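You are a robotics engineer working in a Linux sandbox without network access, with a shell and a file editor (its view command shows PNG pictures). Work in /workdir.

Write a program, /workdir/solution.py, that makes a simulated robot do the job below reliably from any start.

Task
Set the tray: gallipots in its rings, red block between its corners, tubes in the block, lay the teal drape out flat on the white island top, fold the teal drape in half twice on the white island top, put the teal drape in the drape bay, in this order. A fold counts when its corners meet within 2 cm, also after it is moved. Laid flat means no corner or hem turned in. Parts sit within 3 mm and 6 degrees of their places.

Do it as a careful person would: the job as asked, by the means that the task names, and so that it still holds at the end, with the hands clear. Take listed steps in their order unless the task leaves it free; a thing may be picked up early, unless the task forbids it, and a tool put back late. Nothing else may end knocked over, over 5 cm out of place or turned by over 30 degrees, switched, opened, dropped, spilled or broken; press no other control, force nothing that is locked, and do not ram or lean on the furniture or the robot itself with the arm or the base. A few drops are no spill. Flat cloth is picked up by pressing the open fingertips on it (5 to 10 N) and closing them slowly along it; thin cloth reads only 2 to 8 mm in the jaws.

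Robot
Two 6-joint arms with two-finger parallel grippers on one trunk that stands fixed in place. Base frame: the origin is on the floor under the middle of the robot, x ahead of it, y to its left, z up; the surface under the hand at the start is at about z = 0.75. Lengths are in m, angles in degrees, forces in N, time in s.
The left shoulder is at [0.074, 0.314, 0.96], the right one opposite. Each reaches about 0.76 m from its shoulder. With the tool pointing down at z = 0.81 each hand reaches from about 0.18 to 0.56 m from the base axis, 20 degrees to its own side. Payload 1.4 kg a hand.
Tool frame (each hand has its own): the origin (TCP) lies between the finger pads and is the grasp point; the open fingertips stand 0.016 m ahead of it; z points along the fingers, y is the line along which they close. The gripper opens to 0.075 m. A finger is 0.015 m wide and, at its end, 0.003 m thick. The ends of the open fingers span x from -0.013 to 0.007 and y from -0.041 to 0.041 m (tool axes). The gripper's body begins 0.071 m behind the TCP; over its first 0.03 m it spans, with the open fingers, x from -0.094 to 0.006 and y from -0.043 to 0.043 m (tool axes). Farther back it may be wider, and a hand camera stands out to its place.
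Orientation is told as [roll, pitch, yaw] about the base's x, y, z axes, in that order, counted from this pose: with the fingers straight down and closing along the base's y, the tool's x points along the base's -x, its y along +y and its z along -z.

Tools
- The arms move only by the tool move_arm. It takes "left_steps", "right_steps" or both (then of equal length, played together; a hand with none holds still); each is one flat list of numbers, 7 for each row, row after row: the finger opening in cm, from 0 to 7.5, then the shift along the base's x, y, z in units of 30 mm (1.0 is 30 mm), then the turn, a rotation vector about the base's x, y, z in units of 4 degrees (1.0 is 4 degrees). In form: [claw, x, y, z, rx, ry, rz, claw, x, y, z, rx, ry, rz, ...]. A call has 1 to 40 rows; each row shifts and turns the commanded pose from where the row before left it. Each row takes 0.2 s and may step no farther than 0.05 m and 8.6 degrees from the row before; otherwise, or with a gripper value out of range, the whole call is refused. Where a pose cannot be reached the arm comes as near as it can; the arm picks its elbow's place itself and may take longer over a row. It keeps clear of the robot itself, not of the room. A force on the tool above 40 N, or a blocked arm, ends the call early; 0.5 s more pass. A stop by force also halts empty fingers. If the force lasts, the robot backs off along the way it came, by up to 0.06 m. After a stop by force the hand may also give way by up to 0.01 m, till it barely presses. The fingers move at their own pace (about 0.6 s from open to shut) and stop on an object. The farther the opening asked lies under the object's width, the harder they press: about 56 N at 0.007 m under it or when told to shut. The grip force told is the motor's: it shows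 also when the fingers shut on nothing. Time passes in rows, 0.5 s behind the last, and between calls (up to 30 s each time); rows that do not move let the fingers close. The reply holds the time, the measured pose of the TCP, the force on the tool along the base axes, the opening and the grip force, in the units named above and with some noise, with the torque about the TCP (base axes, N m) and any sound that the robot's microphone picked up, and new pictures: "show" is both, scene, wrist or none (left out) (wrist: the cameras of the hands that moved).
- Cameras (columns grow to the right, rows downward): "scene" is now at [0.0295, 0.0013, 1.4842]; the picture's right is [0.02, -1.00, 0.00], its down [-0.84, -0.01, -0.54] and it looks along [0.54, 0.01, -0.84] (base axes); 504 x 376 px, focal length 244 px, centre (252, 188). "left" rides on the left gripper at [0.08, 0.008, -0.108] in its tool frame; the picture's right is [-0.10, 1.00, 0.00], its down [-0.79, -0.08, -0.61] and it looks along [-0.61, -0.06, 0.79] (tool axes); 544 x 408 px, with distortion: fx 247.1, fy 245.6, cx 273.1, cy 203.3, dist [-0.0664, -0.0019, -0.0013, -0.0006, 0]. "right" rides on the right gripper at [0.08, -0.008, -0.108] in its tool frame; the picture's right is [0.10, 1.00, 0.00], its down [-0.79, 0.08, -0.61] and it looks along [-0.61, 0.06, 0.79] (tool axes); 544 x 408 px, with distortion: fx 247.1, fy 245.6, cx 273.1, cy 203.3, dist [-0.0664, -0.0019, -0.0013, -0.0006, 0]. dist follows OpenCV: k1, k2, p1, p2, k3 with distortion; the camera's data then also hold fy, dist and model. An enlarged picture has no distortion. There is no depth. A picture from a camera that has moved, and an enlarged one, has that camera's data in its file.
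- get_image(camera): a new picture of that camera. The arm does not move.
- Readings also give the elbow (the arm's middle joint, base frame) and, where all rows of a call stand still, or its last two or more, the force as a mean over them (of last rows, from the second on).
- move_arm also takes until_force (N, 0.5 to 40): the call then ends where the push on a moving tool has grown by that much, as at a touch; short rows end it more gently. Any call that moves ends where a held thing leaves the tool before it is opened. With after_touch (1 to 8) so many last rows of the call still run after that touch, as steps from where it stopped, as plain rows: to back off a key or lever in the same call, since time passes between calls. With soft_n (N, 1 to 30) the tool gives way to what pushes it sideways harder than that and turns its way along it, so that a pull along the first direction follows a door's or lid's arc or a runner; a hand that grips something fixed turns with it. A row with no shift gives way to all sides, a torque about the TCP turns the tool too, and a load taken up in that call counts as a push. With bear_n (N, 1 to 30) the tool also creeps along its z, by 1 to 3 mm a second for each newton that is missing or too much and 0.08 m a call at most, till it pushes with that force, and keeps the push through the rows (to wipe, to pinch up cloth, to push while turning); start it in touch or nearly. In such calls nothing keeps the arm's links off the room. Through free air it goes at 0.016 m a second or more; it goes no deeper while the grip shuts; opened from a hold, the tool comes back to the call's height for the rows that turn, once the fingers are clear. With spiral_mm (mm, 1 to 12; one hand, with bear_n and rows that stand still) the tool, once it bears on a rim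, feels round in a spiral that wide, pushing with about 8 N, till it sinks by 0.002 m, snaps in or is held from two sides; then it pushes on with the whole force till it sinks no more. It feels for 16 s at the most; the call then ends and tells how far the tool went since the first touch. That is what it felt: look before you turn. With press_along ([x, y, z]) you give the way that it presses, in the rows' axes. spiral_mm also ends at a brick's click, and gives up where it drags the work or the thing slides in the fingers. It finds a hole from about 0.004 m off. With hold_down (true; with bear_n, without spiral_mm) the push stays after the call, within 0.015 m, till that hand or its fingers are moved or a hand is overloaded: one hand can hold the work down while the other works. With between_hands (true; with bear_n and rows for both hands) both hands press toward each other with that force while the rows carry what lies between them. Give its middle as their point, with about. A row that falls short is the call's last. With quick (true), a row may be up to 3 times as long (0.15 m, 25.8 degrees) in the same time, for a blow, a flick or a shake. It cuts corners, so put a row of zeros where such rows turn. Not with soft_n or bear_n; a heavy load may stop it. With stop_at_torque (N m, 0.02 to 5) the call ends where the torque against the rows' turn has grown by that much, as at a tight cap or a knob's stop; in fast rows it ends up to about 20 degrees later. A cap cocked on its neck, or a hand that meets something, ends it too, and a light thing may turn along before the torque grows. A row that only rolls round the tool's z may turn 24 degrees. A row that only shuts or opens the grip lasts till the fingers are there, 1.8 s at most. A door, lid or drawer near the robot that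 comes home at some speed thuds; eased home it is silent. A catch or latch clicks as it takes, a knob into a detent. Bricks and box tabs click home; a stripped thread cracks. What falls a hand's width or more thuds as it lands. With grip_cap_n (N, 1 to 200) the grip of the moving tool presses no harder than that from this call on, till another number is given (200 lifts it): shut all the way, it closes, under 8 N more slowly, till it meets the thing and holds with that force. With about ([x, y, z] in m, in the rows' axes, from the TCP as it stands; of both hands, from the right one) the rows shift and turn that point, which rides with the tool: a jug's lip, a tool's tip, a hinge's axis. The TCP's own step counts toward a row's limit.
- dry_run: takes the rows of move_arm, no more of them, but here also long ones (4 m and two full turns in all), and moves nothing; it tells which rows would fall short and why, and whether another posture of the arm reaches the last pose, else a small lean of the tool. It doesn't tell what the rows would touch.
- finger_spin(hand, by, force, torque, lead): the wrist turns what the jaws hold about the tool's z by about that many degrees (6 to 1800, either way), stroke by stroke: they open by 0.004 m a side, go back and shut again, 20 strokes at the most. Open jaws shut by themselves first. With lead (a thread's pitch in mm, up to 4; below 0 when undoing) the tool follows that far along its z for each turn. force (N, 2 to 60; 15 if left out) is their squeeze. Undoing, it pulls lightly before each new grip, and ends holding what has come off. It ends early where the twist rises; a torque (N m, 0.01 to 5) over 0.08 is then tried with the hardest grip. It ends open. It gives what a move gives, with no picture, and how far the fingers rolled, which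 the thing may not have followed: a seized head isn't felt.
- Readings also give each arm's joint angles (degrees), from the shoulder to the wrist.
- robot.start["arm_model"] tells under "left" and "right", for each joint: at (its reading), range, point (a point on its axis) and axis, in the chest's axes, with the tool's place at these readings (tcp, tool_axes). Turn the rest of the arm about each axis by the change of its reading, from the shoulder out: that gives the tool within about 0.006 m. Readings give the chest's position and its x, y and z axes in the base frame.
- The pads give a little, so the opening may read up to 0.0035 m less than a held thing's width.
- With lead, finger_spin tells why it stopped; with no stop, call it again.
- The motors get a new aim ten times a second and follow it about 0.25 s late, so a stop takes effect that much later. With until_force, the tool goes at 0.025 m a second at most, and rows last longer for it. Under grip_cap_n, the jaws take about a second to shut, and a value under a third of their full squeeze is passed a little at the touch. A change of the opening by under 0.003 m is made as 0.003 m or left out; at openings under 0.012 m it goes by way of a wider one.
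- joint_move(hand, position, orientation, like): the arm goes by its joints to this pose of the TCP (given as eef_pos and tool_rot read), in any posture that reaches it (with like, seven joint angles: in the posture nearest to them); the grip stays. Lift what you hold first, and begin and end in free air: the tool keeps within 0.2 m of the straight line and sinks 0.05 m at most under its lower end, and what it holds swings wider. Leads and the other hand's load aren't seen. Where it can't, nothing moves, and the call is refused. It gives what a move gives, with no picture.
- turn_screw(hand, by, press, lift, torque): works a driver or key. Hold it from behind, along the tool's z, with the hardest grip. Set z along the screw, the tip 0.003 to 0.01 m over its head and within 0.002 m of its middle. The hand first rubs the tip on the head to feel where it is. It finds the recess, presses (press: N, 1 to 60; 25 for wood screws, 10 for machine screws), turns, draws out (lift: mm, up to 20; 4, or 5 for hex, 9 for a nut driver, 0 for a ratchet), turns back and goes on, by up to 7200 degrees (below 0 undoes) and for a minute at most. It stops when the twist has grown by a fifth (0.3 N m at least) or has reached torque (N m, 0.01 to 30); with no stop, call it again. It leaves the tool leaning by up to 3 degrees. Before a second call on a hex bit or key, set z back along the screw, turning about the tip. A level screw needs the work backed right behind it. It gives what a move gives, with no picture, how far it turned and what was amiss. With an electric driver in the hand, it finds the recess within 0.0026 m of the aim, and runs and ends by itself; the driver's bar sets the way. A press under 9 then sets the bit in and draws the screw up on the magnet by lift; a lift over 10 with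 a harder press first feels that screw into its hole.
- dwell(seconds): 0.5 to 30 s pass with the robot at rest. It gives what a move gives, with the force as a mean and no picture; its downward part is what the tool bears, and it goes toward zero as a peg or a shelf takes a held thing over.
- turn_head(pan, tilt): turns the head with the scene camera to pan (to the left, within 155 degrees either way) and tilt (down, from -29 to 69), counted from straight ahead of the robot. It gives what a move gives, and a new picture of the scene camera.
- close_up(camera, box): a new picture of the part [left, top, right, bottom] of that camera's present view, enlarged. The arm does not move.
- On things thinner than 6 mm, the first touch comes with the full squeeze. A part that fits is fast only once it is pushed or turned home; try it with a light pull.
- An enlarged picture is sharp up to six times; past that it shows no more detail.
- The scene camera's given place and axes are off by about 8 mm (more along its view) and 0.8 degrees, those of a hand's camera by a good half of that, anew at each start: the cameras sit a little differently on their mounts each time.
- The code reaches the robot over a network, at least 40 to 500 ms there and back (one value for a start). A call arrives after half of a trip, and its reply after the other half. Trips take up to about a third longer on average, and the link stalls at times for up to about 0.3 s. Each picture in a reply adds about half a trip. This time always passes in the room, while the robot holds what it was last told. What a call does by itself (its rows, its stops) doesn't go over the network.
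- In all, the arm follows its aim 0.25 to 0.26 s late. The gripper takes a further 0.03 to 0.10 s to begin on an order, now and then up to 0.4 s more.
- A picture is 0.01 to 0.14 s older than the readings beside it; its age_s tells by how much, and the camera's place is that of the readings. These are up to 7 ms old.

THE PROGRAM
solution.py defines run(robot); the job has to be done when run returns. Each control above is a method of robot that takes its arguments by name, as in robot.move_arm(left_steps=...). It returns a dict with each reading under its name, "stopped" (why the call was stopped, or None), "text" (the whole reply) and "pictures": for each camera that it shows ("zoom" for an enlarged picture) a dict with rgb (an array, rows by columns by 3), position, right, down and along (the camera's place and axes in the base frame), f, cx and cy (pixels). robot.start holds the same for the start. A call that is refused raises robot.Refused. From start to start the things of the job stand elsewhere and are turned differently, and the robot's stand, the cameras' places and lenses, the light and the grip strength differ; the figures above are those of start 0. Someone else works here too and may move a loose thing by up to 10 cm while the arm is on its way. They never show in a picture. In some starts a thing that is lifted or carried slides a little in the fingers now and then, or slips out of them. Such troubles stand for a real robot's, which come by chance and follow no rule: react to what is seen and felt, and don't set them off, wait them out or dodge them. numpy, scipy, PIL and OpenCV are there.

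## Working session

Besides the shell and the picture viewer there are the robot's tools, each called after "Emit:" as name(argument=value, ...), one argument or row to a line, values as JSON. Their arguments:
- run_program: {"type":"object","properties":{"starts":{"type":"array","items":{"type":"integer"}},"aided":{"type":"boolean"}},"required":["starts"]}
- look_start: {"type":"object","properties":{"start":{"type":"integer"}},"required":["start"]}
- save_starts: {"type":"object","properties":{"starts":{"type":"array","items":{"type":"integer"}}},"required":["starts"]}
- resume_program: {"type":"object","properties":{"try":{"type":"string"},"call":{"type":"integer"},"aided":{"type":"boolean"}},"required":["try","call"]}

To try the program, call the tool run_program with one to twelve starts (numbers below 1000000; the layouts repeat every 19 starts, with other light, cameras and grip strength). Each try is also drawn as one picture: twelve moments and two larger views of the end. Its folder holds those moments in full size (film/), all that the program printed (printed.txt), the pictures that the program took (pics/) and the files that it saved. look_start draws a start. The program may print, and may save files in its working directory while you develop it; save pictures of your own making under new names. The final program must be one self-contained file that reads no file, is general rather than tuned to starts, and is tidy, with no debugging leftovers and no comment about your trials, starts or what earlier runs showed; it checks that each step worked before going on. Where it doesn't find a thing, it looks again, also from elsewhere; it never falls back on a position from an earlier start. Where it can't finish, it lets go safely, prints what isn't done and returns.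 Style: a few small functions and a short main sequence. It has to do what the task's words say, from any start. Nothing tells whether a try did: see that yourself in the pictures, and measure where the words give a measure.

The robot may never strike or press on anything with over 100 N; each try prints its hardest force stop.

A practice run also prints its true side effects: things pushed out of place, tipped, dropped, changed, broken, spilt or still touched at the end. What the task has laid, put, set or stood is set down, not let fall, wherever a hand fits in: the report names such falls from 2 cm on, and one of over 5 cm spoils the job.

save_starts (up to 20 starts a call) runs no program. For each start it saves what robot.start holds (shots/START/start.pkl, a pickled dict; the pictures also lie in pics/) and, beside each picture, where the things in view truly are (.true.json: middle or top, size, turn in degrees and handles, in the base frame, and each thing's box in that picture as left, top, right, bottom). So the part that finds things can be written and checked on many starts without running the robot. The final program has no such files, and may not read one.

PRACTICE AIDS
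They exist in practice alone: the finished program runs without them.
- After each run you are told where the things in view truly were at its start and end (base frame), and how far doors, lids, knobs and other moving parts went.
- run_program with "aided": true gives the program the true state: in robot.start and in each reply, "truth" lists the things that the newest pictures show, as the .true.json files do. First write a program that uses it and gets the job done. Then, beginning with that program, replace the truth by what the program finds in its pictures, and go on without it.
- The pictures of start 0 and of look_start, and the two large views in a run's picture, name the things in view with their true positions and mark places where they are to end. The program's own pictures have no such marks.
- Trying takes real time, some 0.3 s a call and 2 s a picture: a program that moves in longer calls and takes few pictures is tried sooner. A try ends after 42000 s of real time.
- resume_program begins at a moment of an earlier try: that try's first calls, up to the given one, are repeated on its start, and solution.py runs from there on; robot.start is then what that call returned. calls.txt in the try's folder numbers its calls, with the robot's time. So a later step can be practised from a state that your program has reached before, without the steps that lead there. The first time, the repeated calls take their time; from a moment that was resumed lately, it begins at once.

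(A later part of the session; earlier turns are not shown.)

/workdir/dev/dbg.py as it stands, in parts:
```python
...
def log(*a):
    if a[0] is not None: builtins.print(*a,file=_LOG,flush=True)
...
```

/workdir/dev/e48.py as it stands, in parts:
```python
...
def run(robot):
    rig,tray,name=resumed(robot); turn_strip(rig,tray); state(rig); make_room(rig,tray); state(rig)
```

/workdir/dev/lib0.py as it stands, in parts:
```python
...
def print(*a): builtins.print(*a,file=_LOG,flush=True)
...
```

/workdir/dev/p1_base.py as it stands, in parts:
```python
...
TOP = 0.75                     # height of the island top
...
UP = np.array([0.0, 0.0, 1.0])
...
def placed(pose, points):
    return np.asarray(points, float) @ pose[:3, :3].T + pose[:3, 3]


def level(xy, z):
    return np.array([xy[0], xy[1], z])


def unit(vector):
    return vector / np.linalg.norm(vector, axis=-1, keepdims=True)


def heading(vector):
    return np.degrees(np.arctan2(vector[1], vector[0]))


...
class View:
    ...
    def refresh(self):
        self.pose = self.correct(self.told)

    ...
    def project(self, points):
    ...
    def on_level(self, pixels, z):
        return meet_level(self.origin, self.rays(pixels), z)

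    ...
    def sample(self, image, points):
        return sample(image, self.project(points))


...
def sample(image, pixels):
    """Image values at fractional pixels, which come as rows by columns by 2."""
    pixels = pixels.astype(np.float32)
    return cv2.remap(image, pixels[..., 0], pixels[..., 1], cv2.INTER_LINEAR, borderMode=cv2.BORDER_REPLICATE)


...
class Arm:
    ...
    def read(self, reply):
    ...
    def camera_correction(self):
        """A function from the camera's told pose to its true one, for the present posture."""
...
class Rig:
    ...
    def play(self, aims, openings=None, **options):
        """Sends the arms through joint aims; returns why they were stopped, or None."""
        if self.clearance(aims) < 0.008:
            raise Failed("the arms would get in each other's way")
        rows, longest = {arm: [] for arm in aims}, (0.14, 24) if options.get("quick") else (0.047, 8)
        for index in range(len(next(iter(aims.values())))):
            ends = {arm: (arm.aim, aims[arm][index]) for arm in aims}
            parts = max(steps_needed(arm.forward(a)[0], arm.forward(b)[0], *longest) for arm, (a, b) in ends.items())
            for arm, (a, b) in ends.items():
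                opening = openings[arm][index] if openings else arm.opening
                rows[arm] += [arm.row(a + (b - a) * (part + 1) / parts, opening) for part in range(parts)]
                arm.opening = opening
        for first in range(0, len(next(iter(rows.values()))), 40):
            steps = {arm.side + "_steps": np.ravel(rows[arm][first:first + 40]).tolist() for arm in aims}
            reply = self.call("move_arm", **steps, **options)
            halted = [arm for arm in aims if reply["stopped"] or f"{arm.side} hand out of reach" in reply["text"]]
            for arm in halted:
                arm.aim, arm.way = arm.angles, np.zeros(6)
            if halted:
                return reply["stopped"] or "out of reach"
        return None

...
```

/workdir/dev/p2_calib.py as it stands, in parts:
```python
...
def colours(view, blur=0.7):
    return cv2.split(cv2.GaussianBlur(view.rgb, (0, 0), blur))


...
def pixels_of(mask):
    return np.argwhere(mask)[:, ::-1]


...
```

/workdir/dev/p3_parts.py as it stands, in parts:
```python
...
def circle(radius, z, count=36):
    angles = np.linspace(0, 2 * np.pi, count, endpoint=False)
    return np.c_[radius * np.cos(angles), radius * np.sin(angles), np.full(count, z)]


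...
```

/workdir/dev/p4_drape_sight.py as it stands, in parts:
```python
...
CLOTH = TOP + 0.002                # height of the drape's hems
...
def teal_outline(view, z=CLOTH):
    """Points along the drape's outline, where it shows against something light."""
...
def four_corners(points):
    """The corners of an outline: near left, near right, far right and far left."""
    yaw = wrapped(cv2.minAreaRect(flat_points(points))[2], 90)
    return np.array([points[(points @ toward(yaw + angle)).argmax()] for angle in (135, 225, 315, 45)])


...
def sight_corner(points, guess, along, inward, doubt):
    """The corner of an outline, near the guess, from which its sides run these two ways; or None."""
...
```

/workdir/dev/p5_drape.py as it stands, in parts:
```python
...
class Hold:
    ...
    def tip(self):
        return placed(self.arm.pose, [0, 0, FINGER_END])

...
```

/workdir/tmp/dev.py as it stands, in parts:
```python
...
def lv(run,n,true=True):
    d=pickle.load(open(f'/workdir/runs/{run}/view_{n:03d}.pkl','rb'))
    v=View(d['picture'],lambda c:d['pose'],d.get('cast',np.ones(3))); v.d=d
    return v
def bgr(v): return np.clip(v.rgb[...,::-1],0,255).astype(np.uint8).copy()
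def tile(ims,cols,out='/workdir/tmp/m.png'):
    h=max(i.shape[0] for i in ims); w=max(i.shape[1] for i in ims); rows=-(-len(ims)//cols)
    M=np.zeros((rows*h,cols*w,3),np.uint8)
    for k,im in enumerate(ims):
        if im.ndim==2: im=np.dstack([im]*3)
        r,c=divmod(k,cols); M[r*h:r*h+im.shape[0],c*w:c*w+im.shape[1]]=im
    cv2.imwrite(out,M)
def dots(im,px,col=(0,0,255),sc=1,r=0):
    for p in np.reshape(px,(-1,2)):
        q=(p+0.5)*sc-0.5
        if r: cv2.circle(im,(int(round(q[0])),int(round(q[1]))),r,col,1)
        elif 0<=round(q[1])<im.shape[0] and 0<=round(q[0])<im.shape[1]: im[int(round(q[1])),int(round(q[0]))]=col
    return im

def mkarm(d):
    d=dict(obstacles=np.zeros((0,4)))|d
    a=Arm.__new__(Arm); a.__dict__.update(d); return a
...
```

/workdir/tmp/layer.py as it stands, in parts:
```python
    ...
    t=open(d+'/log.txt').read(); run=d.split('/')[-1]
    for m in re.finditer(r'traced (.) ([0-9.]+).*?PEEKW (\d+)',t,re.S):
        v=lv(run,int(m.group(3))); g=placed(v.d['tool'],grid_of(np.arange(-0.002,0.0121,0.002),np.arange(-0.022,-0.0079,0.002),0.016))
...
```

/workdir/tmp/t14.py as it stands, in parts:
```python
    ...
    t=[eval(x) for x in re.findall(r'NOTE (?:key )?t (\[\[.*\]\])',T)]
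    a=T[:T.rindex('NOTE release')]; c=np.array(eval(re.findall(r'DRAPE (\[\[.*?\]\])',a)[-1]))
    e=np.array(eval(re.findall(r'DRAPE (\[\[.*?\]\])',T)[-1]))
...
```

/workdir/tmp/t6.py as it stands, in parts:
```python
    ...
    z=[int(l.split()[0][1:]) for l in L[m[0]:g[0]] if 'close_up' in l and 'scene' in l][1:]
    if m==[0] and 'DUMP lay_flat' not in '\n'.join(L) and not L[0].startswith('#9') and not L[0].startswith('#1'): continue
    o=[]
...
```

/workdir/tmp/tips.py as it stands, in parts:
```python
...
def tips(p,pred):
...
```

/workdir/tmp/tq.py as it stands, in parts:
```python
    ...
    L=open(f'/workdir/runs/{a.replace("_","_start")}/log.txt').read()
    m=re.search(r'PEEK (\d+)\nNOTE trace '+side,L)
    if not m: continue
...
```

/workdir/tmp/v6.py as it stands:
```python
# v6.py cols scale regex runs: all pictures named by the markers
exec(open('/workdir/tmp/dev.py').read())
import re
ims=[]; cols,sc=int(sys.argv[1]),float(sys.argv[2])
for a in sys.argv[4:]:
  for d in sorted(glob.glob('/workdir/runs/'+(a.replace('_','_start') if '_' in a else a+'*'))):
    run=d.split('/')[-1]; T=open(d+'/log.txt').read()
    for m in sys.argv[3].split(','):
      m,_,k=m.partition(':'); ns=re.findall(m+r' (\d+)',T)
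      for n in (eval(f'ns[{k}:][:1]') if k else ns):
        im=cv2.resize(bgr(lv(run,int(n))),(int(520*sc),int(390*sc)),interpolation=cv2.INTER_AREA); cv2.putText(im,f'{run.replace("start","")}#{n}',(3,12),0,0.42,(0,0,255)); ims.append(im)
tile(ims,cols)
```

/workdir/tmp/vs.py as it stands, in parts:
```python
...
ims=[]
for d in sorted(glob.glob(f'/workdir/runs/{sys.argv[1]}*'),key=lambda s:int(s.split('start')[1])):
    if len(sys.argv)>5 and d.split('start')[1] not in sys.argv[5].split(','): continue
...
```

Emit:
resume_program(
  try="106_start92",
  call=106,
  aided=true,
)

```text
start 92: the program ran to its end; ended at 277 s after 29 calls; force stops 0; side effects: none; picture: runs/115_start92/film.png
truly, at the start (base frame, m): steel gallipot middle [0.262, 0.363, 0.765], turned -61.0 degrees; steel gallipot middle [0.371, 0.385, 0.765], turned -90.0 degrees; red tube block middle [0.444, 0.384, 0.764], turned -98.0 degrees; flushing tube middle [0.533, 0.353, 0.794], turned -83.0 degrees; flushing tube middle [0.577, 0.358, 0.794], turned -83.0 degrees; teal drape middle [0.407, -0.274, 0.756], its own corners [[0.333, -0.114, 0.751], [0.246, -0.456, 0.751], [0.464, -0.411, 0.751], [0.549, -0.084, 0.751]], 48% lying open; white island top top [0.475, -0.165, 0.75], turned -90.0 degrees; drape bay top [0.486, 0.18, 0.754], turned -90.0 degrees; transfer tray middle [0.428, 0.18, 0.76], turned -90.0 degrees; island labels drawer middle [0.36, 0.115, 0.617], slid to 0.0 (shut 0.0, open 0.361); white tube stand middle [0.555, 0.356, 0.763], turned -83.0 degrees
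truly, at the end (base frame, m): steel gallipot middle [0.262, 0.363, 0.765], turned -61.0 degrees; steel gallipot middle [0.371, 0.385, 0.765], turned -90.0 degrees; red tube block middle [0.444, 0.384, 0.764], turned -98.0 degrees; flushing tube middle [0.533, 0.353, 0.794], turned -83.0 degrees; flushing tube middle [0.577, 0.358, 0.794], turned -83.0 degrees; teal drape middle [0.598, -0.215, 0.752], its own corners [[0.774, -0.318, 0.768], [0.428, -0.305, 0.765], [0.418, -0.301, 0.751], [0.776, -0.318, 0.75]], 50% lying open; white island top top [0.475, -0.165, 0.75], turned -90.0 degrees; drape bay top [0.486, 0.18, 0.754], turned -90.0 degrees; island denuding drawer middle [0.36, -0.495, 0.617], slid to 0.0 (shut 0.0, open 0.361); yellow carry incubator lid middle [0.329, -0.905, 0.913], turned to -0.0 degrees (shut 0.0, open 95.0); yellow carry incubator middle [0.34, -0.905, 0.838], turned 90.0 degrees
truly, parts that move: island labels drawer slides from 0 (shut) to 361 (open) mm: 0 at the start, 0 to 0 on the way, 0 at the end; island denuding drawer slides from 0 (shut) to 361 (open) mm: 0 at the start, 0 to 0 on the way, 0 at the end; yellow carry incubator lid turns from 0 (shut) to 95 (open) degrees: -0 at the start, -0 to -0 on the way, -0 at the end; island tissue drawer slides from 0 (shut) to 361 (open) mm: 0 at the start, 0 to 0 on the way, 0 at the end; island blocks drawer slides from 0 (shut) to 361 (open) mm: 0 at the start, 0 to 0 on the way, 0 at the end; island fourth cable flap turns from 0 (shut) to 95 (open) degrees: -0 at the start, -0 to -0 on the way, -0 at the end; island third cable flap turns from 0 (shut) to 95 (open) degrees: -0 at the start, -0 to -0 on the way, -0 at the end
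[-7, 16, -7, 6] yaw -4 -2 1 [290, -55]
[-8, 21, -8, 18] yaw -5 -2 -1 [427, -109]
```

```bash
cd /workdir; python3 tmp/v6.py 4 0.7 PEEK 115; cat > tmp/t22.py <<'E'
# statistics of the corner offsets in the packet's own frame, and best shifts
import sys,glob,re,numpy as np
np.set_printoptions(precision=1,suppress=True,linewidth=200)
R=[];N=[]
for r in sys.argv[1:]:
  for d in sorted(glob.glob(f'/workdir/runs/{r}*')):
    T=open(d+'/log.txt').read(); S={n:eval(v) for n,v in re.findall(r'NOTE (?:key )?(fold_again|p|b) (\[\[.*\]\]) max',T)}
    if len(S)==3: R.append([S['fold_again'],S['p'],S['b']]); N.append(d.split('/')[-1])
R=np.array(R,float); print(len(R))
for k,n in enumerate(('fold','press','bay')):
    X=R[:,k]; print(n,'A-D',np.median(X[:,0],0),X[:,0].std(0),'C-D',np.median(X[:,2],0),X[:,2].std(0),'B-C',np.median(X[:,1]-X[:,2],0),(X[:,1]-X[:,2]).std(0),'B-A',np.median(X[:,1]-X[:,0],0),(X[:,1]-X[:,0]).std(0))
def worst(s):
    X=R.copy(); X[:,:,0,:2]+=s[:2]; X[:,:,1,1]+=s[2]; X[:,:,1:,:2]+=s[3:5]; X=np.concatenate([X,0*X[:,:,:1]],2)
    D=np.linalg.norm(X[:,:,:,None]-X[:,:,None],axis=-1).max((2,3)); return np.maximum(D[:,:2].min(1),D[:,2])
from scipy.optimize import minimize
f=lambda s:np.mean(1/(1+np.exp(-(worst(s)-20)/3)))
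o=minimize(f,np.zeros(5),method='Powell'); print(f(np.zeros(5)),np.sort(worst(np.zeros(5)))); print(o.x,o.fun,np.sort(worst(o.x)))
E
python3 tmp/t22.py 106 112; python3 tmp/t22.py 100 101 105 106 112
```

```text
21
fold A-D [ 2. -7.  2.] [3.2 4.6 2.7] C-D [ 0. -6.  5.] [5.6 8.8 2.3] B-C [ 7.  3. -3.] [3.4 8.4 2.3] B-A [6. 5. 1.] [ 7.2 10.9  3.4]
press A-D [ 2. -7.  2.] [3.2 4.8 2.2] C-D [-4. -5.  5.] [6.  8.7 1.9] B-C [ 9.  3. -3.] [3.4 8.2 1.7] B-A [4. 5. 0.] [ 6.9 11.   2.4]
bay A-D [ 1. -4.  2.] [3.3 4.8 2.1] C-D [-7. -1.  5.] [8.3 9.  2. ] B-C [11.  1. -3.] [3.3 6.5 1.8] B-A [5. 5. 1.] [ 7.7 10.2  2.8]
0.43494456939963544 [ 9.1 10.2 11.6 12.1 15.2 15.9 16.2 16.4 17.5 17.8 17.8 19.8 20.  20.2 20.6 22.  22.2 26.6 26.7 33.  35.5]
[ 0.5  5.8 -5.1 -0.7  6.5] 0.3789368326040924 [10.4 11.6 11.9 11.9 13.1 13.8 14.  14.4 15.9 16.8 17.4 17.7 17.8 20.2 20.9 21.  21.3 22.4 27.9 32.9 35. ]
48
fold A-D [ 0.  -7.5  2. ] [3.5 4.6 2.2] C-D [ 0. -6.  5.] [6.5 8.2 1.8] B-C [ 5.  0. -3.] [4.2 7.8 2.1] B-A [5.  1.5 1. ] [ 6.6 10.2  2.6]
press A-D [ 0.  -7.5  2. ] [3.4 4.7 1.9] C-D [-4.5 -6.   5. ] [6.6 8.3 1.8] B-C [ 7.   0.5 -3. ] [4.  7.4 1.9] B-A [3.5 1.5 0. ] [ 6.5 10.2  2. ]
bay A-D [ 0. -5.  2.] [3.7 4.7 1.5] C-D [-8. -2.  5.] [9.1 8.1 1.6] B-C [11.  0. -3.] [4.6 6.7 2. ] B-A [4. 3. 1.] [7.7 9.8 2.6]
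0.4249973739873756 [ 9.1  9.5 10.2 11.6 12.1 13.2 13.3 13.7 13.7 13.9 13.9 15.2 15.5 15.6 15.9 15.9 16.2 16.3 16.4 16.6 16.6 16.8 16.8 17.5 17.5 17.8 17.8 17.9 19.8 20.  20.2 20.6 21.  21.4 22.  22.2 22.4 22.6 25.2
 25.7 26.6 26.7 27.7 28.7 31.3 33.  35.5 35.6]
[-1.   5.3  0.2  1.8  3.7] 0.398796678278538 [ 8.7  9.3 10.2 10.9 11.5 11.6 11.8 12.2 12.5 12.7 13.  13.7 13.9 14.3 14.5 14.7 14.9 15.  15.6 16.  16.3 16.5 16.7 17.2 17.8 17.9 17.9 18.3 18.8 19.  19.9 20.3 20.4 20.5 20.9 21.4 22.1 22.3 24.4
 26.4 26.7 27.  27.5 30.7 33.3 33.8 35.8 38.2]
```

View /workdir/tmp/m.png

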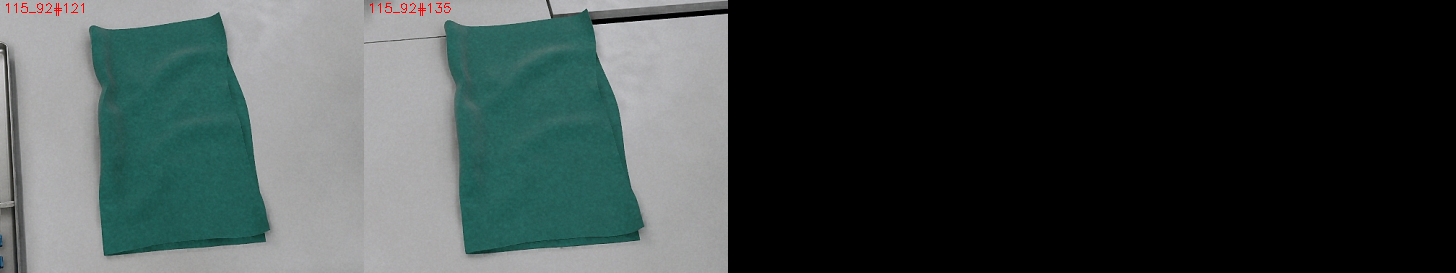

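```bash
cd /workdir && cat >> tmp/t22.py <<'E'
rng=np.random.default_rng(0)
def sim(km=(1,1),kb=(1,1),ka=(1,1),stage=2,bx=None):
    X=R[:,stage]; a=X[:,0].copy(); b=X[:,1]-X[:,2]; m=(X[:,1]+X[:,2]-X[:,0])/2
    for v,k in ((a,ka),(b,kb),(m,km)):
        mu=np.median(v,0)[:2]; v[:,:2]=(v[:,:2]-mu)*k+([mu[0] if bx is None else bx,0] if v is b else 0)
    i,j,k=rng.integers(len(X),size=(3,20000)); a,b,m=a[i],b[j],m[k]
    C=np.stack([a/2,m+b/2,m-b/2,-a/2],1); D=np.linalg.norm(C[:,:,None]-C[:,None],axis=-1)
    return (D.max((1,2))<20).mean().round(2),(D[:,[0,1,2,3],[1,2,3,0]].max(1)<20).mean().round(2)
X=R[:,2]; m=(X[:,1]+X[:,2]-X[:,0])/2; X=R[:,0]; m0=(X[:,1]+X[:,2]-X[:,0])/2; print('m',np.median(m0,0),m0.std(0),np.median(m,0),m.std(0))
for n,k in dict(base={},nostow=dict(stage=0),my=dict(km=(1,.5)),mx=dict(km=(.5,1)),m=dict(km=(.5,.5)),by=dict(kb=(1,.5)),bx=dict(bx=3),a=dict(ka=(.5,.5)),mb=dict(km=(.5,.5),kb=(1,.5)),mbx=dict(km=(.5,.5),bx=3)).items(): print(n,sim(**k))
for n,x,y in zip(N,m0,m): print(n[:3],n[9:],x[:2],y[:2],end=' | ')
E
python3 tmp/t22.py 105 106 112 | tail -12; echo; cat tmp/t19.py
```

```text
m [ 1.2 -3.   3. ] [5.6 9.  1.7] [-2.5 -1.5  3. ] [7.1 9.2 1.8]
base (np.float64(0.77), np.float64(0.8))
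nostow (np.float64(0.78), np.float64(0.81))
my (np.float64(0.88), np.float64(0.9))
mx (np.float64(0.8), np.float64(0.82))
m (np.float64(0.93), np.float64(0.94))
by (np.float64(0.81), np.float64(0.85))
bx (np.float64(0.81), np.float64(0.83))
a (np.float64(0.8), np.float64(0.82))
mb (np.float64(0.97), np.float64(0.97))
mbx (np.float64(0.94), np.float64(0.95))
105 76 [ 10.5 -19.5] [  8.5 -23. ] | 105 77 [-0.5 -8.5] [-3. -7.] | 105 78 [ 2.5 -3. ] [-4. -1.] | 105 80 [ 1.5 -8. ] [ -5.5 -12.5] | 105 81 [-4.5 -6. ] [-7.5 -4. ] | 105 83 [ 1.  -1.5] [-3.5 -1.5] | 105 84 [ 4.5 -3. ] [-2.5 -1.5] | 105 85 [-4.  -9.5] [-3.5 -6. ] | 105 87 [-2.5 -9.5] [-6.  -6.5] | 106 79 [-2.5  3. ] [-3.5  3. ] | 106 82 [ 0.5 17.5] [ 1.  18.5] | 106 84 [0. 3.] [-2.5  5. ] | 106 85 [  3.5 -10.5] [  0.5 -11.5] | 106 86 [9.  8.5] [8.  4.5] | 106 88 [-6.5  0. ] [-6.5  3. ] | 106 89 [ 1.5 -9.5] [-5.  -7.5] | 106 90 [ 1.  -5.5] [-1. -4.] | 106 91 [ 5.  10.5] [-1.5 13.5] | 106 93 [ -2.  -15.5] [ -6.5 -16.5] | 112 100 [17.5 18. ] [28.  13.5] | 112 101 [ 4. -7.] [ 3.5 -7. ] | 112 102 [-1.5 -1. ] [-2.5  2.5] | 112 103 [ 9.5 -3. ] [ 7.5 -2.5] | 112 104 [ 6.  11.5] [ 2.5 11.5] | 112 105 [-4.5 -7. ] [-7.  -6.5] | 112 94 [4. 1.] [-0.5  3.5] | 112 95 [ 0.5 -3.5] [-3. -1.] | 112 96 [4.5 0. ] [-1.  0.] | 112 97 [15. -1.] [11.  -1.5] | 112 98 [-2. 13.] [-1.  15.5] | 
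# corner C in the right tool's frame
exec(open('/workdir/tmp/dev.py').read())
import re
f=lambda v:','.join(str(int(round(x*1000))) for x in v)
for r in sys.argv[1:]:
  for d in sorted(glob.glob(f'/workdir/runs/{r}*')):
    T=open(d+'/log.txt').read(); L=T.split('\n'); run=d.split('/')[-1]
    if 'DUMP fold_again' not in T: continue
    nxt=lambda i,s:min([k for k in range(i,len(L)) if s in L[k]] or [len(L)-1])
    t=max(k for k in range(len(L)) if 'NOTE trace r' in L[k]); num=lambda i:int(L[i].split()[0][1:])
    C=lambda v:np.array(v.d['truth']['teal drape'][0]['own_corners'])
    v=lv(run,num(nxt(t,'get_image'))); c=np.r_[eval(L[t][L[t].index('['):]),752]/1000
    s=sight_corner(teal_outline(v),c,toward(90),toward(0),0.05); off=(c if s is None else s)-C(v)[2]; off[2]=0
    def rel(v,off):
        tool=v.d['arms'][1]; return placed(np.linalg.inv(tool),C(v)[2]+off)-[0,0,0.016]
    o=[f(rel(lv(run,n),off)) for n in (int(L[nxt(t,'PEEKW')].split()[1]),int(L[nxt(nxt(t,'trace l'),'PEEKW')].split()[1]))]
    vc=lv(run,int(L[nxt(t,'PEEKC')].split()[1])); low=min([placed(vc.d['tool'],[0,y,0.016]) for y in (0.0405,-0.0405)],key=lambda p:p[2])
    fr=re.findall(r'NOTE free right \(\[.*?\], (\[.*?\])\)',T)[-1]; off2=np.r_[eval(fr),0]/1000
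    v=lv(run,int(re.findall(r'PEEKF (\d+)',T)[1])); e=np.array(eval(re.findall(r'DRAPE (\[\[.*?\]\])',T[:T.index('DUMP fold_again')])[-1]))
    print(run.replace('start',''),L[t][13:21],'off',f(off[:2]),'head',f((c-C(lv(run,num(nxt(t,'get_image'))))[2])[:2]),'finger',f((low-C(vc)[2]-off)[:2]),'|',*o,'| off',f(off2[:2]),f(rel(v,off2)),'end C-D',e[2,:2]-e[3,:2])
```

```bash
cd /workdir && cat > tmp/v7.py <<'E'
# outlines at draw-up (blue), landing (red) and after release (picture), rectified; true corners
exec(open('/workdir/tmp/dev.py').read())
import re
ims=[]
for r in sys.argv[1:]:
  for d in sorted(glob.glob(f'/workdir/runs/{r}*')):
    T=open(d+'/log.txt').read(); run=d.split('/')[-1]
    if 'PEEKZ' not in T: continue
    S,M,Z=[lv(run,int(re.findall(k+r' (\d+)',T)[0])) for k in('PEEKS','PEEKM','PEEKZ')]
    C=lambda v:np.array(v.d['truth']['teal drape'][0]['own_corners'])
    c=C(Z); o=c[3]; k=1700
    g=np.stack(np.meshgrid(np.arange(440),np.arange(400)),-1); W=np.dstack([o[0]+0.035-g[...,1]/k,o[1]+0.19-g[...,0]/k,np.full(g.shape[:2],0.756)])
    px=lambda p:np.c_[(o[1]+0.19-p[:,1])*k,(o[0]+0.035-p[:,0])*k]
    im=np.clip(Z.sample(Z.rgb,W)[...,::-1],0,255).astype(np.uint8).copy()
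    dots(im,px(teal_outline(S,0.756)),(255,0,0)); dots(im,px(teal_outline(M,0.756)),(0,0,255))
    for p,n in zip(px(c),'ABCD'): cv2.circle(im,tuple(p.astype(int)),2,(0,255,255),-1); cv2.putText(im,n,tuple(p.astype(int)+[2,-3]),0,0.35,(0,0,0))
    m=((c[1]+c[2]-c[0]-c[3])/2*1000).round()[:2]
    cv2.putText(im,f'{run[9:]} m {m}',(3,12),0,0.45,(0,0,255)); ims.append(im)
tile(ims,4)
E
python3 tmp/v7.py 112
```

```text
(no output)
```

View /workdir/tmp/m.png

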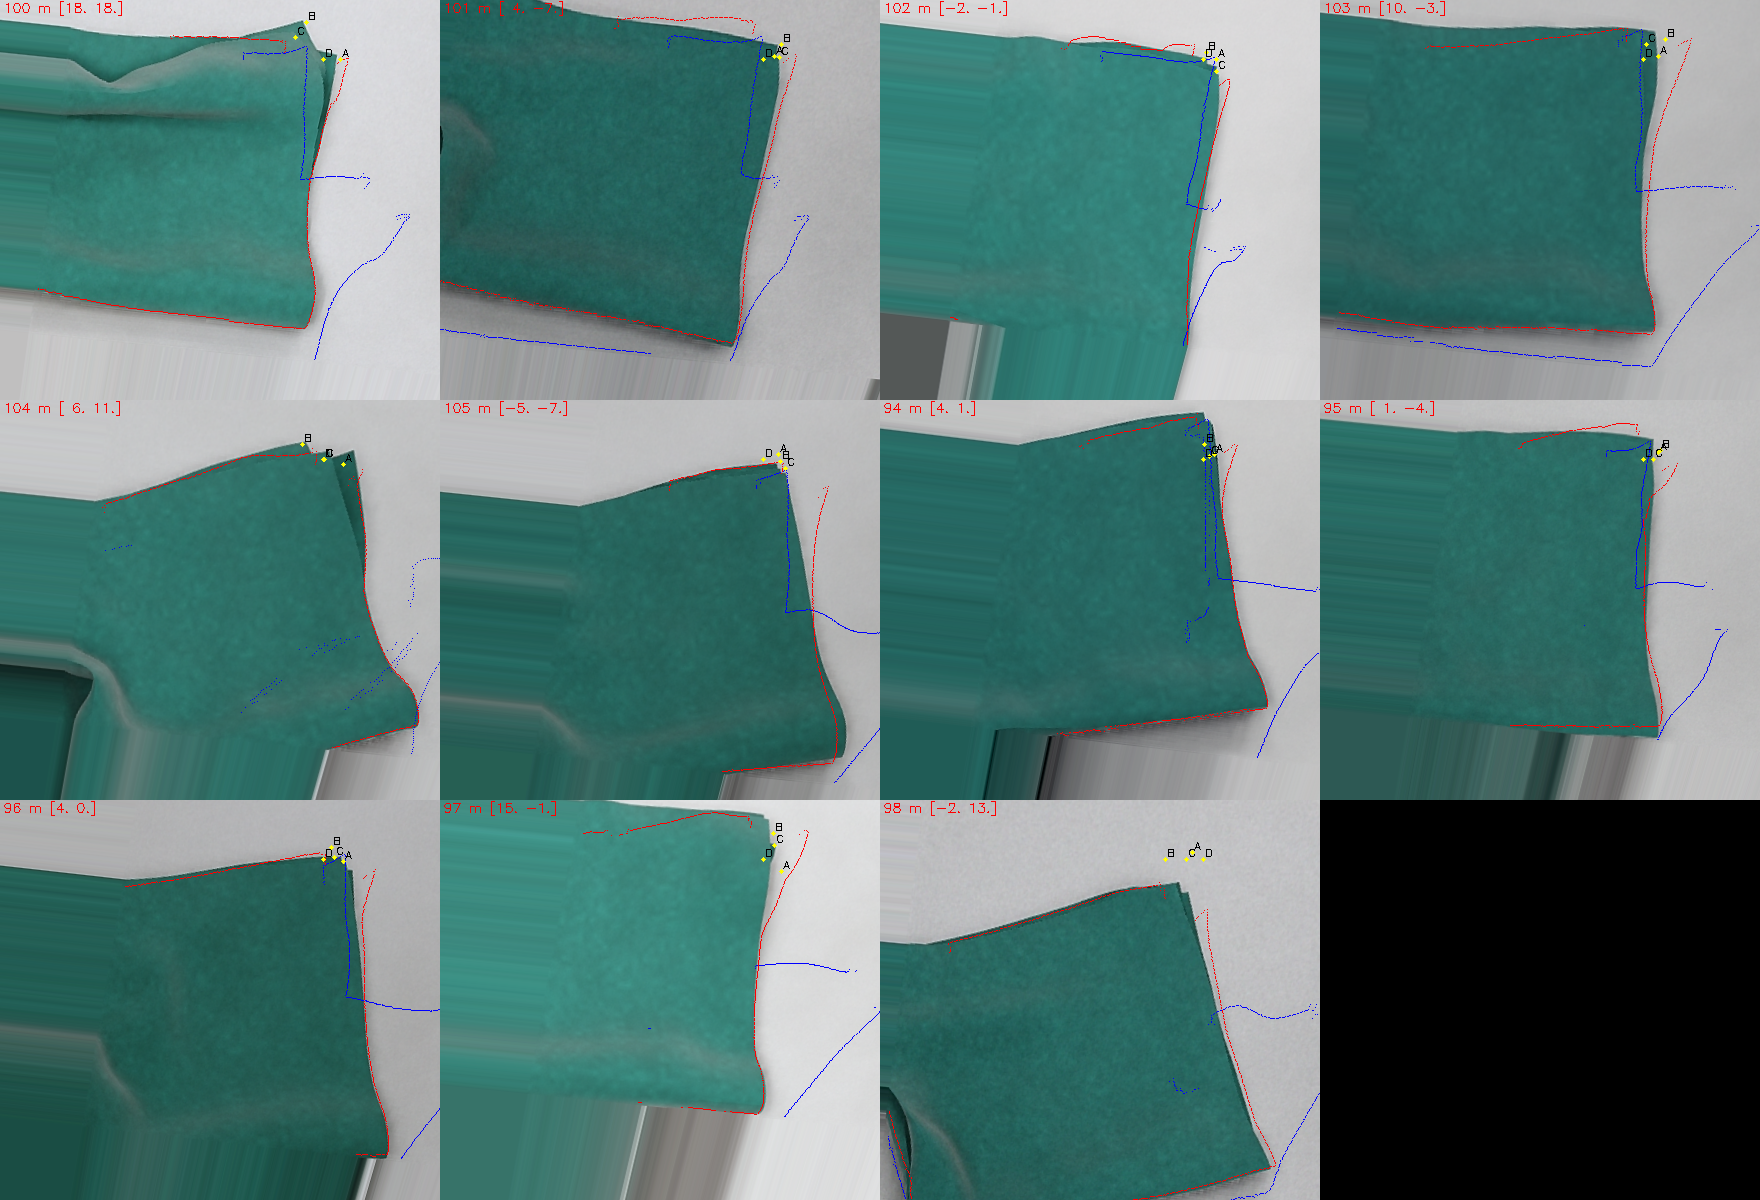

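```bash
cd /workdir && cat > tmp/t23.py <<'E'
# true fingertip at landing from the head picture
exec(open('/workdir/tmp/dev.py').read())
import re
f=lambda v:','.join(str(int(round(x*1000))) for x in v)
ims=[];rows=[]
for d in sorted(glob.glob(f'/workdir/runs/{sys.argv[1]}*')):
    T=open(d+'/log.txt').read(); run=d.split('/')[-1]
    if 'PEEKZ' not in T: continue
    M,Z=[lv(run,int(re.findall(k+r' (\d+)',T)[0])) for k in('PEEKM','PEEKZ')]
    C=lambda v:np.array(v.d['truth']['teal drape'][0]['own_corners'])
    n=int(re.findall(r'PEEK (\d+)',T[:T.index('DUMP lay_flat')])[-1]); F=lv(run,n)
    seen=four_corners(teal_outline(F)); H=cv2.getPerspectiveTransform(seen[:,:2].astype('f'),C(F)[:,:2].astype('f'))
    fix=lambda p:level(cv2.perspectiveTransform(p[None,None,:2].astype('f'),H)[0,0],p[2])
    tool=M.d['arms'][1]; tip=placed(tool,[0,0,0.016]); g=M.project(tip)
    r,gr,b=colours(M); dark=(gr<90)&(gr-r<12); dark=cv2.morphologyEx(dark.astype('u1'),cv2.MORPH_OPEN,np.ones((5,5)))
    p=pixels_of(dark>0); p=p[np.linalg.norm(p-g,axis=1)<70]; w=unit(M.project(tip+tool[:3,2]*0.01)-g); s=p@w; q=p[s>s.max()-2].mean(0)
    t=fix(M.on_level(q,tip[2])[0]); c=C(M); e=C(Z)
    o=teal_outline(Z); k=four_corners(o); way=unit(k[2]-k[1]); way[2]=0; B=np.c_[way,np.cross(UP,way)]
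    low=(c[0]+c[3])/2; up=(c[1]+c[2])/2; m=(e[1]+e[2]-e[0]-e[3])/2
    grip=tool[:3,:3].T@(up-t)
    gl=eval(re.findall(r'NOTE trace r (\(.*?\))',T)[-1])[0]
    out=max(c[0],c[3],key=lambda p:p@(B[:,0]-B[:,1]))
    print(run[9:],'yaw',round(heading(way)),'tip-low',f((t-low)@B),'tip-out',f((t-out)@B),'z',f([tip[2]-TOP]),'up-tip',f((up-t)@B),'in tool',f(grip),'griplean',gl,'zax',(tool[:3,2]@np.c_[B,UP]).round(2),'low moved',f(((e[0]+e[3])/2-low)@B),'end-tip',f(((e[1]+e[2])/2-t)@B),'m',f(m@B))
    rows.append(np.r_[(t-low)@B,((e[1]+e[2])/2-t)@B,((e[0]+e[3])/2-low)@B,m@B,grip]*1000)
    ims.append(dots(bgr(M),q,r=3)[50:250,150:400])
tile(ims,6); rows=np.array(rows); print(rows.mean(0).round(1),rows.std(0).round(1))
E
python3 tmp/t23.py 112
```

```text
100 yaw -6 tip-low -32,25 tip-out -32,30 z 16 up-tip 10,-21 in tool 5,6,-39 griplean 24 zax [-0.41  0.41 -0.82] low moved 0,0 end-tip 47,-5 m 15,20
101 yaw -9 tip-low -16,11 tip-out -18,13 z 18 up-tip 6,-14 in tool -2,10,-31 griplean 12 zax [-0.46  0.47 -0.75] low moved 0,0 end-tip 22,-17 m 5,-6
102 yaw -2 tip-low -24,16 tip-out -24,20 z 20 up-tip 8,-9 in tool -6,4,-26 griplean 24 zax [-0.37  0.55 -0.75] low moved 1,1 end-tip 23,-17 m -1,-1
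103 yaw 0 tip-low -22,12 tip-out -23,15 z 18 up-tip 5,-20 in tool 5,8,-37 griplean 30 zax [-0.36  0.43 -0.83] low moved 0,0 end-tip 31,-15 m 10,-3
104 yaw 13 tip-low -23,21 tip-out -27,18 z 17 up-tip 6,-14 in tool 0,5,-32 griplean 24 zax [-0.31  0.46 -0.83] low moved 2,-1 end-tip 33,-13 m 8,10
105 yaw 13 tip-low -30,9 tip-out -29,13 z 18 up-tip 1,-13 in tool -2,8,-33 griplean 24 zax [-0.24  0.5  -0.83] low moved 4,3 end-tip 28,-12 m -6,-6
94 yaw 12 tip-low -24,18 tip-out -24,21 z 18 up-tip 0,-18 in tool 0,5,-33 griplean 24 zax [-0.16  0.55 -0.82] low moved 0,0 end-tip 28,-17 m 4,0
95 yaw 1 tip-low -25,9 tip-out -27,12 z 16 up-tip 3,-16 in tool -1,8,-32 griplean 12 zax [-0.28  0.54 -0.79] low moved 0,-2 end-tip 26,-14 m 0,-4
96 yaw 12 tip-low -22,18 tip-out -20,24 z 18 up-tip 3,-17 in tool 3,7,-33 griplean 30 zax [-0.31  0.46 -0.84] low moved 0,0 end-tip 26,-19 m 4,-1
97 yaw -1 tip-low -16,15 tip-out -13,20 z 21 up-tip 0,-19 in tool 4,12,-35 griplean 24 zax [-0.34  0.45 -0.82] low moved 0,1 end-tip 32,-14 m 15,-1
98 yaw 18 tip-low -29,27 tip-out -26,30 z 21 up-tip 5,-3 in tool -7,3,-22 griplean 24 zax [-0.24  0.46 -0.86] low moved 2,2 end-tip 33,-12 m 2,13
[-23.9  16.3  29.9 -14.2   0.9   0.2   5.2   2.   -0.2   6.9 -32.1] [4.7 5.9 6.5 3.6 1.1 1.2 6.3 8.1 4.  2.5 4.4]
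```

View /workdir/tmp/m.png

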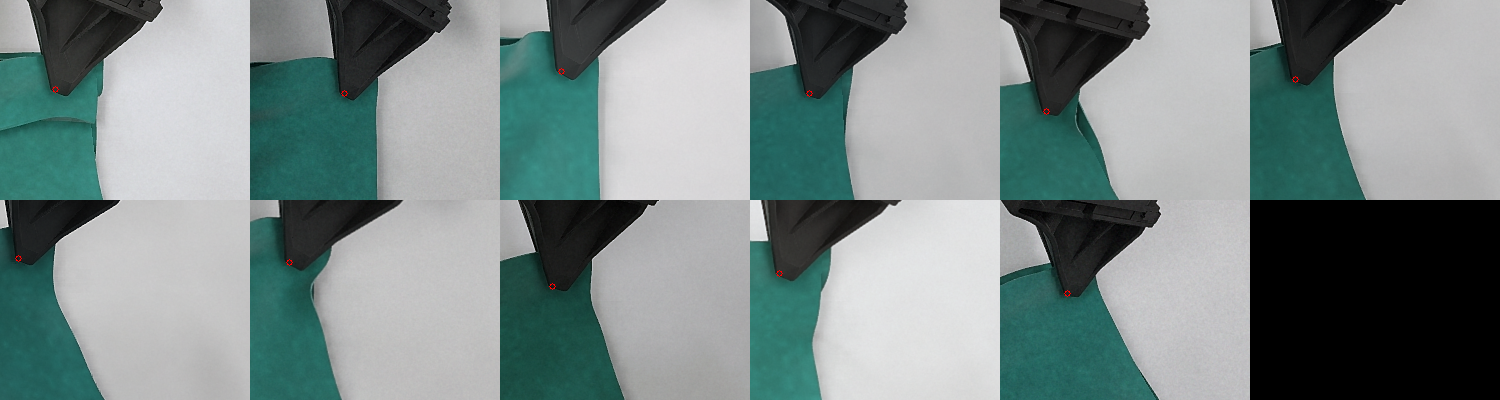

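```bash
cd /workdir && python3 - <<'E'
s=open('tmp/t23.py').read()
s=s[:s.index("    print(run[9:]")]+'''
    L=T[T.index('PEEKS'):T.index('PEEKZ')]; ns=[int(n) for n in re.findall(r"#(\\d+) get_image t=None {'camera': 'right'}",L)]
    st=M.d['state'][1]; o=[]; row=[]
    for n in ns[1:]:
        v=lv(run,n); a=mkarm(v.d['state'][1]); a.offsets=st['offsets']; v.correct=a.camera_correction(); v.refresh()
        cv=C(v); moved=low-(cv[0]+cv[3])/2
        guess=level(tip-(t-low)-moved,CLOTH); s=sight_corner(teal_outline(v),guess,B[:,1],-B[:,0],0.04)
        o.append('-' if s is None else f((s-guess)@B)+f' cam {f(v.origin-guess)}'); row+=[np.nan]*2 if s is None else list((s-guess)@B*1000)
        im=bgr(v); q=v.project(guess); x,y=np.clip(q.astype(int),[50,40],[494,368]); im=cv2.resize(im[y-40:y+40,x-50:x+50],None,fx=2.2,fy=2.2,interpolation=cv2.INTER_CUBIC)
        dots(im,v.project(cv[[0,3]]+level(tip-t,0))-[x-50,y-40],(0,255,255),2.2,2)
        if s is not None: dots(im,v.project(s)-[x-50,y-40],(0,0,255),2.2,3)
        ims.append(im)
    print(run[9:],'A-D',f((c[0]-c[3])@np.c_[B,UP]),' | '.join(o)); rows.append(row)
tile(ims,8); print(np.nanmean(rows,0).round(1),np.nanstd(rows,0).round(1))
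'''
open('tmp/t24.py','w').write(s)
E
python3 tmp/t24.py 112
```

```text
100 A-D 1,-10,1 5,-5 cam -72,-108,156 | 5,-5 cam -48,-95,127 | 7,-6 cam -7,-90,45 | 8,-8 cam 7,-85,71
101 A-D 3,-6,7 13,-9 cam -82,-108,148 | 12,-8 cam -55,-107,132 | 12,-7 cam 1,-105,74 | 12,-10 cam 10,-113,72
102 A-D 0,-7,8 14,4 cam -91,-98,172 | 14,1 cam -65,-105,143 | 9,0 cam -1,-114,70 | 9,-1 cam -2,-118,74
103 A-D 2,-7,7 7,3 cam -87,-98,149 | 9,-11 cam -51,-102,133 | 9,-9 cam -1,-112,72 | 9,-9 cam 14,-109,86
104 A-D -7,-7,19 0,-1 cam -80,-115,145 | 2,-2 cam -42,-110,116 | 6,1 cam 13,-81,84 | 7,-2 cam 25,-89,79
105 A-D -1,-8,11 15,-1 cam -91,-104,176 | 13,-4 cam -59,-115,139 | 10,-7 cam -8,-119,67 | 8,-7 cam 3,-119,87
94 A-D 0,-7,3 7,-5 cam -88,-139,158 | 10,-4 cam -49,-105,128 | 7,-4 cam -14,-104,72 | 7,-8 cam 2,-111,78
95 A-D 3,-6,13 3,-4 cam -110,-100,147 | 4,-8 cam -75,-114,119 | 8,-7 cam -11,-119,72 | 7,-10 cam -7,-125,76
96 A-D -3,-12,5 9,-2 cam -83,-100,159 | 9,-5 cam -47,-106,131 | 9,3 cam 9,-89,86 | 7,-6 cam 17,-96,85
97 A-D -6,-11,7 5,-15 cam -86,-141,147 | 7,-13 cam -61,-120,121 | 7,-18 cam -12,-119,71 | 12,-10 cam 13,-110,91
98 A-D 6,6,10 7,1 cam -70,-109,167 | 7,0 cam -34,-108,149 | 6,1 cam 20,-90,93 | 6,-2 cam 19,-96,94
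[ 7.7 -3.2  8.3 -5.3  8.2 -4.8  8.3 -6.8] [4.5 5.2 3.5 4.1 1.7 5.8 2.1 3.2]
```

View /workdir/tmp/m.png

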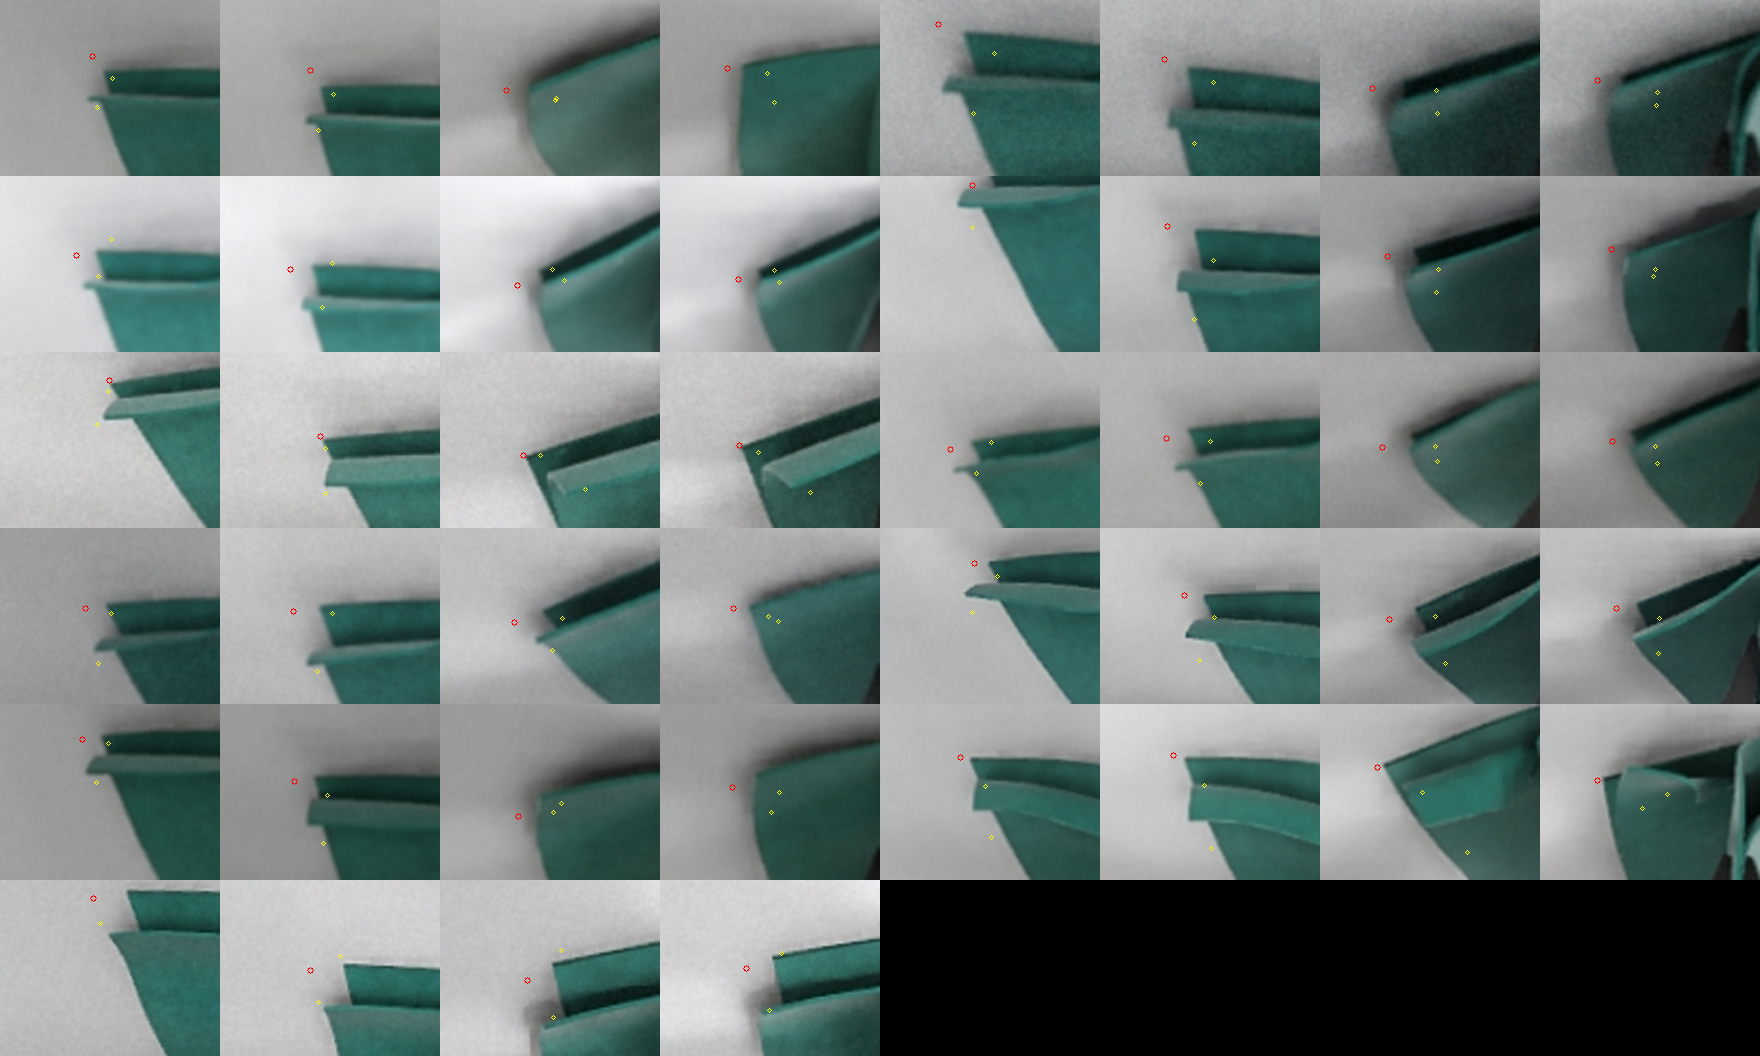

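```bash
cd /workdir && python3 - <<'E'
exec(open('/workdir/tmp/dev.py').read())
import re
o=[]
for d in sorted(glob.glob('runs/112*')):
    T=open(d+'/log.txt').read(); run=d.split('/')[-1]
    if 'PEEKZ' not in T: continue
    M=lv(run,int(re.findall(r'PEEKM (\d+)',T)[0])); tips=[placed(a,[0,0,0.016])*1000 for a in M.d['arms']]
    r=eval(re.findall(r'NOTE release (.*)',T[T.index('PEEKM'):])[0]); o.append(r[1][0]-tips[1])
    last=T[:T.index('NOTE release',T.index('PEEKM'))].split('\n'); last=[l for l in last if 'move_arm' in l][-1]
    g=lv(run,int(re.findall(r'PEEKW (\d+)',T)[-1])); gt=[placed(a,[0,0,0.016])*1000 for a in g.d['arms']]
    S=lv(run,int(re.findall(r'PEEKS (\d+)',T)[-1])); st=[placed(a,[0,0,0.016])*1000 for a in S.d['arms']]
    print(run,o[-1].round(),'span grasp',round(np.linalg.norm(gt[0]-gt[1])),'draw',round(np.linalg.norm(st[0]-st[1])),'land',round(np.linalg.norm(np.subtract(r[0][0],r[1][0]))),re.findall(r'([lr]) n=.*?err (\[.*?\]).*?F(\[.*?\])',last))
print(np.mean(o,0))
E
```

```text
112_start100 [ 1. -0.  5.] span grasp 121 draw 136 land 146 [('l', '[ 1.4 -5.3  2.3]', '[ 0.7 -2.8 -0.7]'), ('r', '[-1.7  7.9  2.5]', '[2.1 3.  0.9]')]
112_start101 [-0. -0.  0.] span grasp 133 draw 140 land 154 [('l', '[-0.1 -3.2  3.1]', '[-4.5  3.2  0.3]')]
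112_start102 [ 1. -1. -2.] span grasp 145 draw 144 land 155 [('l', '[ 0.8 -0.6  0. ]', '[ 3.4 -4.2 -1.2]')]
112_start103 [ 1. -2.  0.] span grasp 120 draw 140 land 147 [('l', '[ 1.5 -2.7 -0.6]', '[-4.4  2.3  0. ]'), ('r', '[0.9 1.9 0. ]', '[ 6.   2.  -1.3]')]
112_start104 [ 1. -1.  1.] span grasp 142 draw 144 land 150 [('l', '[ 1.2 -0.2  0.5]', '[ 2.9 -1.  -1. ]'), ('r', '[-0.1 -1.4  0.1]', '[-4.8  1.   0.7]')]
112_start105 [1. 0. 0.] span grasp 137 draw 161 land 159 [('l', '[ 0.7  0.1 -0.9]', '[ 1.9 -2.  -0.3]')]
112_start94 [ 3. -0.  1.] span grasp 137 draw 146 land 154 [('l', '[ 1.1 -1.5 -1.6]', '[ 1.8 -2.9 -0.4]'), ('r', '[-0.6  1.5  0.6]', '[-4.3  1.4 -0.9]')]
112_start95 [1. 1. 3.] span grasp 129 draw 141 land 152 [('l', '[ 1.1 -2.8  3.2]', '[-3.7  1.9  0.5]'), ('r', '[-0.  -0.3  1.2]', '[ 6.9  0.6 -1.5]')]
112_start96 [-0. -0. -0.] span grasp 138 draw 150 land 153 [('l', '[ 3.2 -0.6  0.3]', '[-0.2 -1.6 -2.2]')]
112_start97 [ 1. -2. -2.] span grasp 123 draw 138 land 146 [('l', '[ 2.4 -9.   4.3]', '[ 6.  -9.5 -1.4]'), ('r', '[1.2 5.1 1. ]', '[ 5.4  3.2 -1.2]')]
112_start98 [ 3. -1. -3.] span grasp 140 draw 143 land 148 [('l', '[ 3.7 -5.8  4.6]', '[ 1.1 -2.9  1.8]'), ('r', '[-2.8  5.7 -1.1]', '[-1.3  3.6  0.9]')]
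[ 1.0688 -0.6204  0.3442]
```

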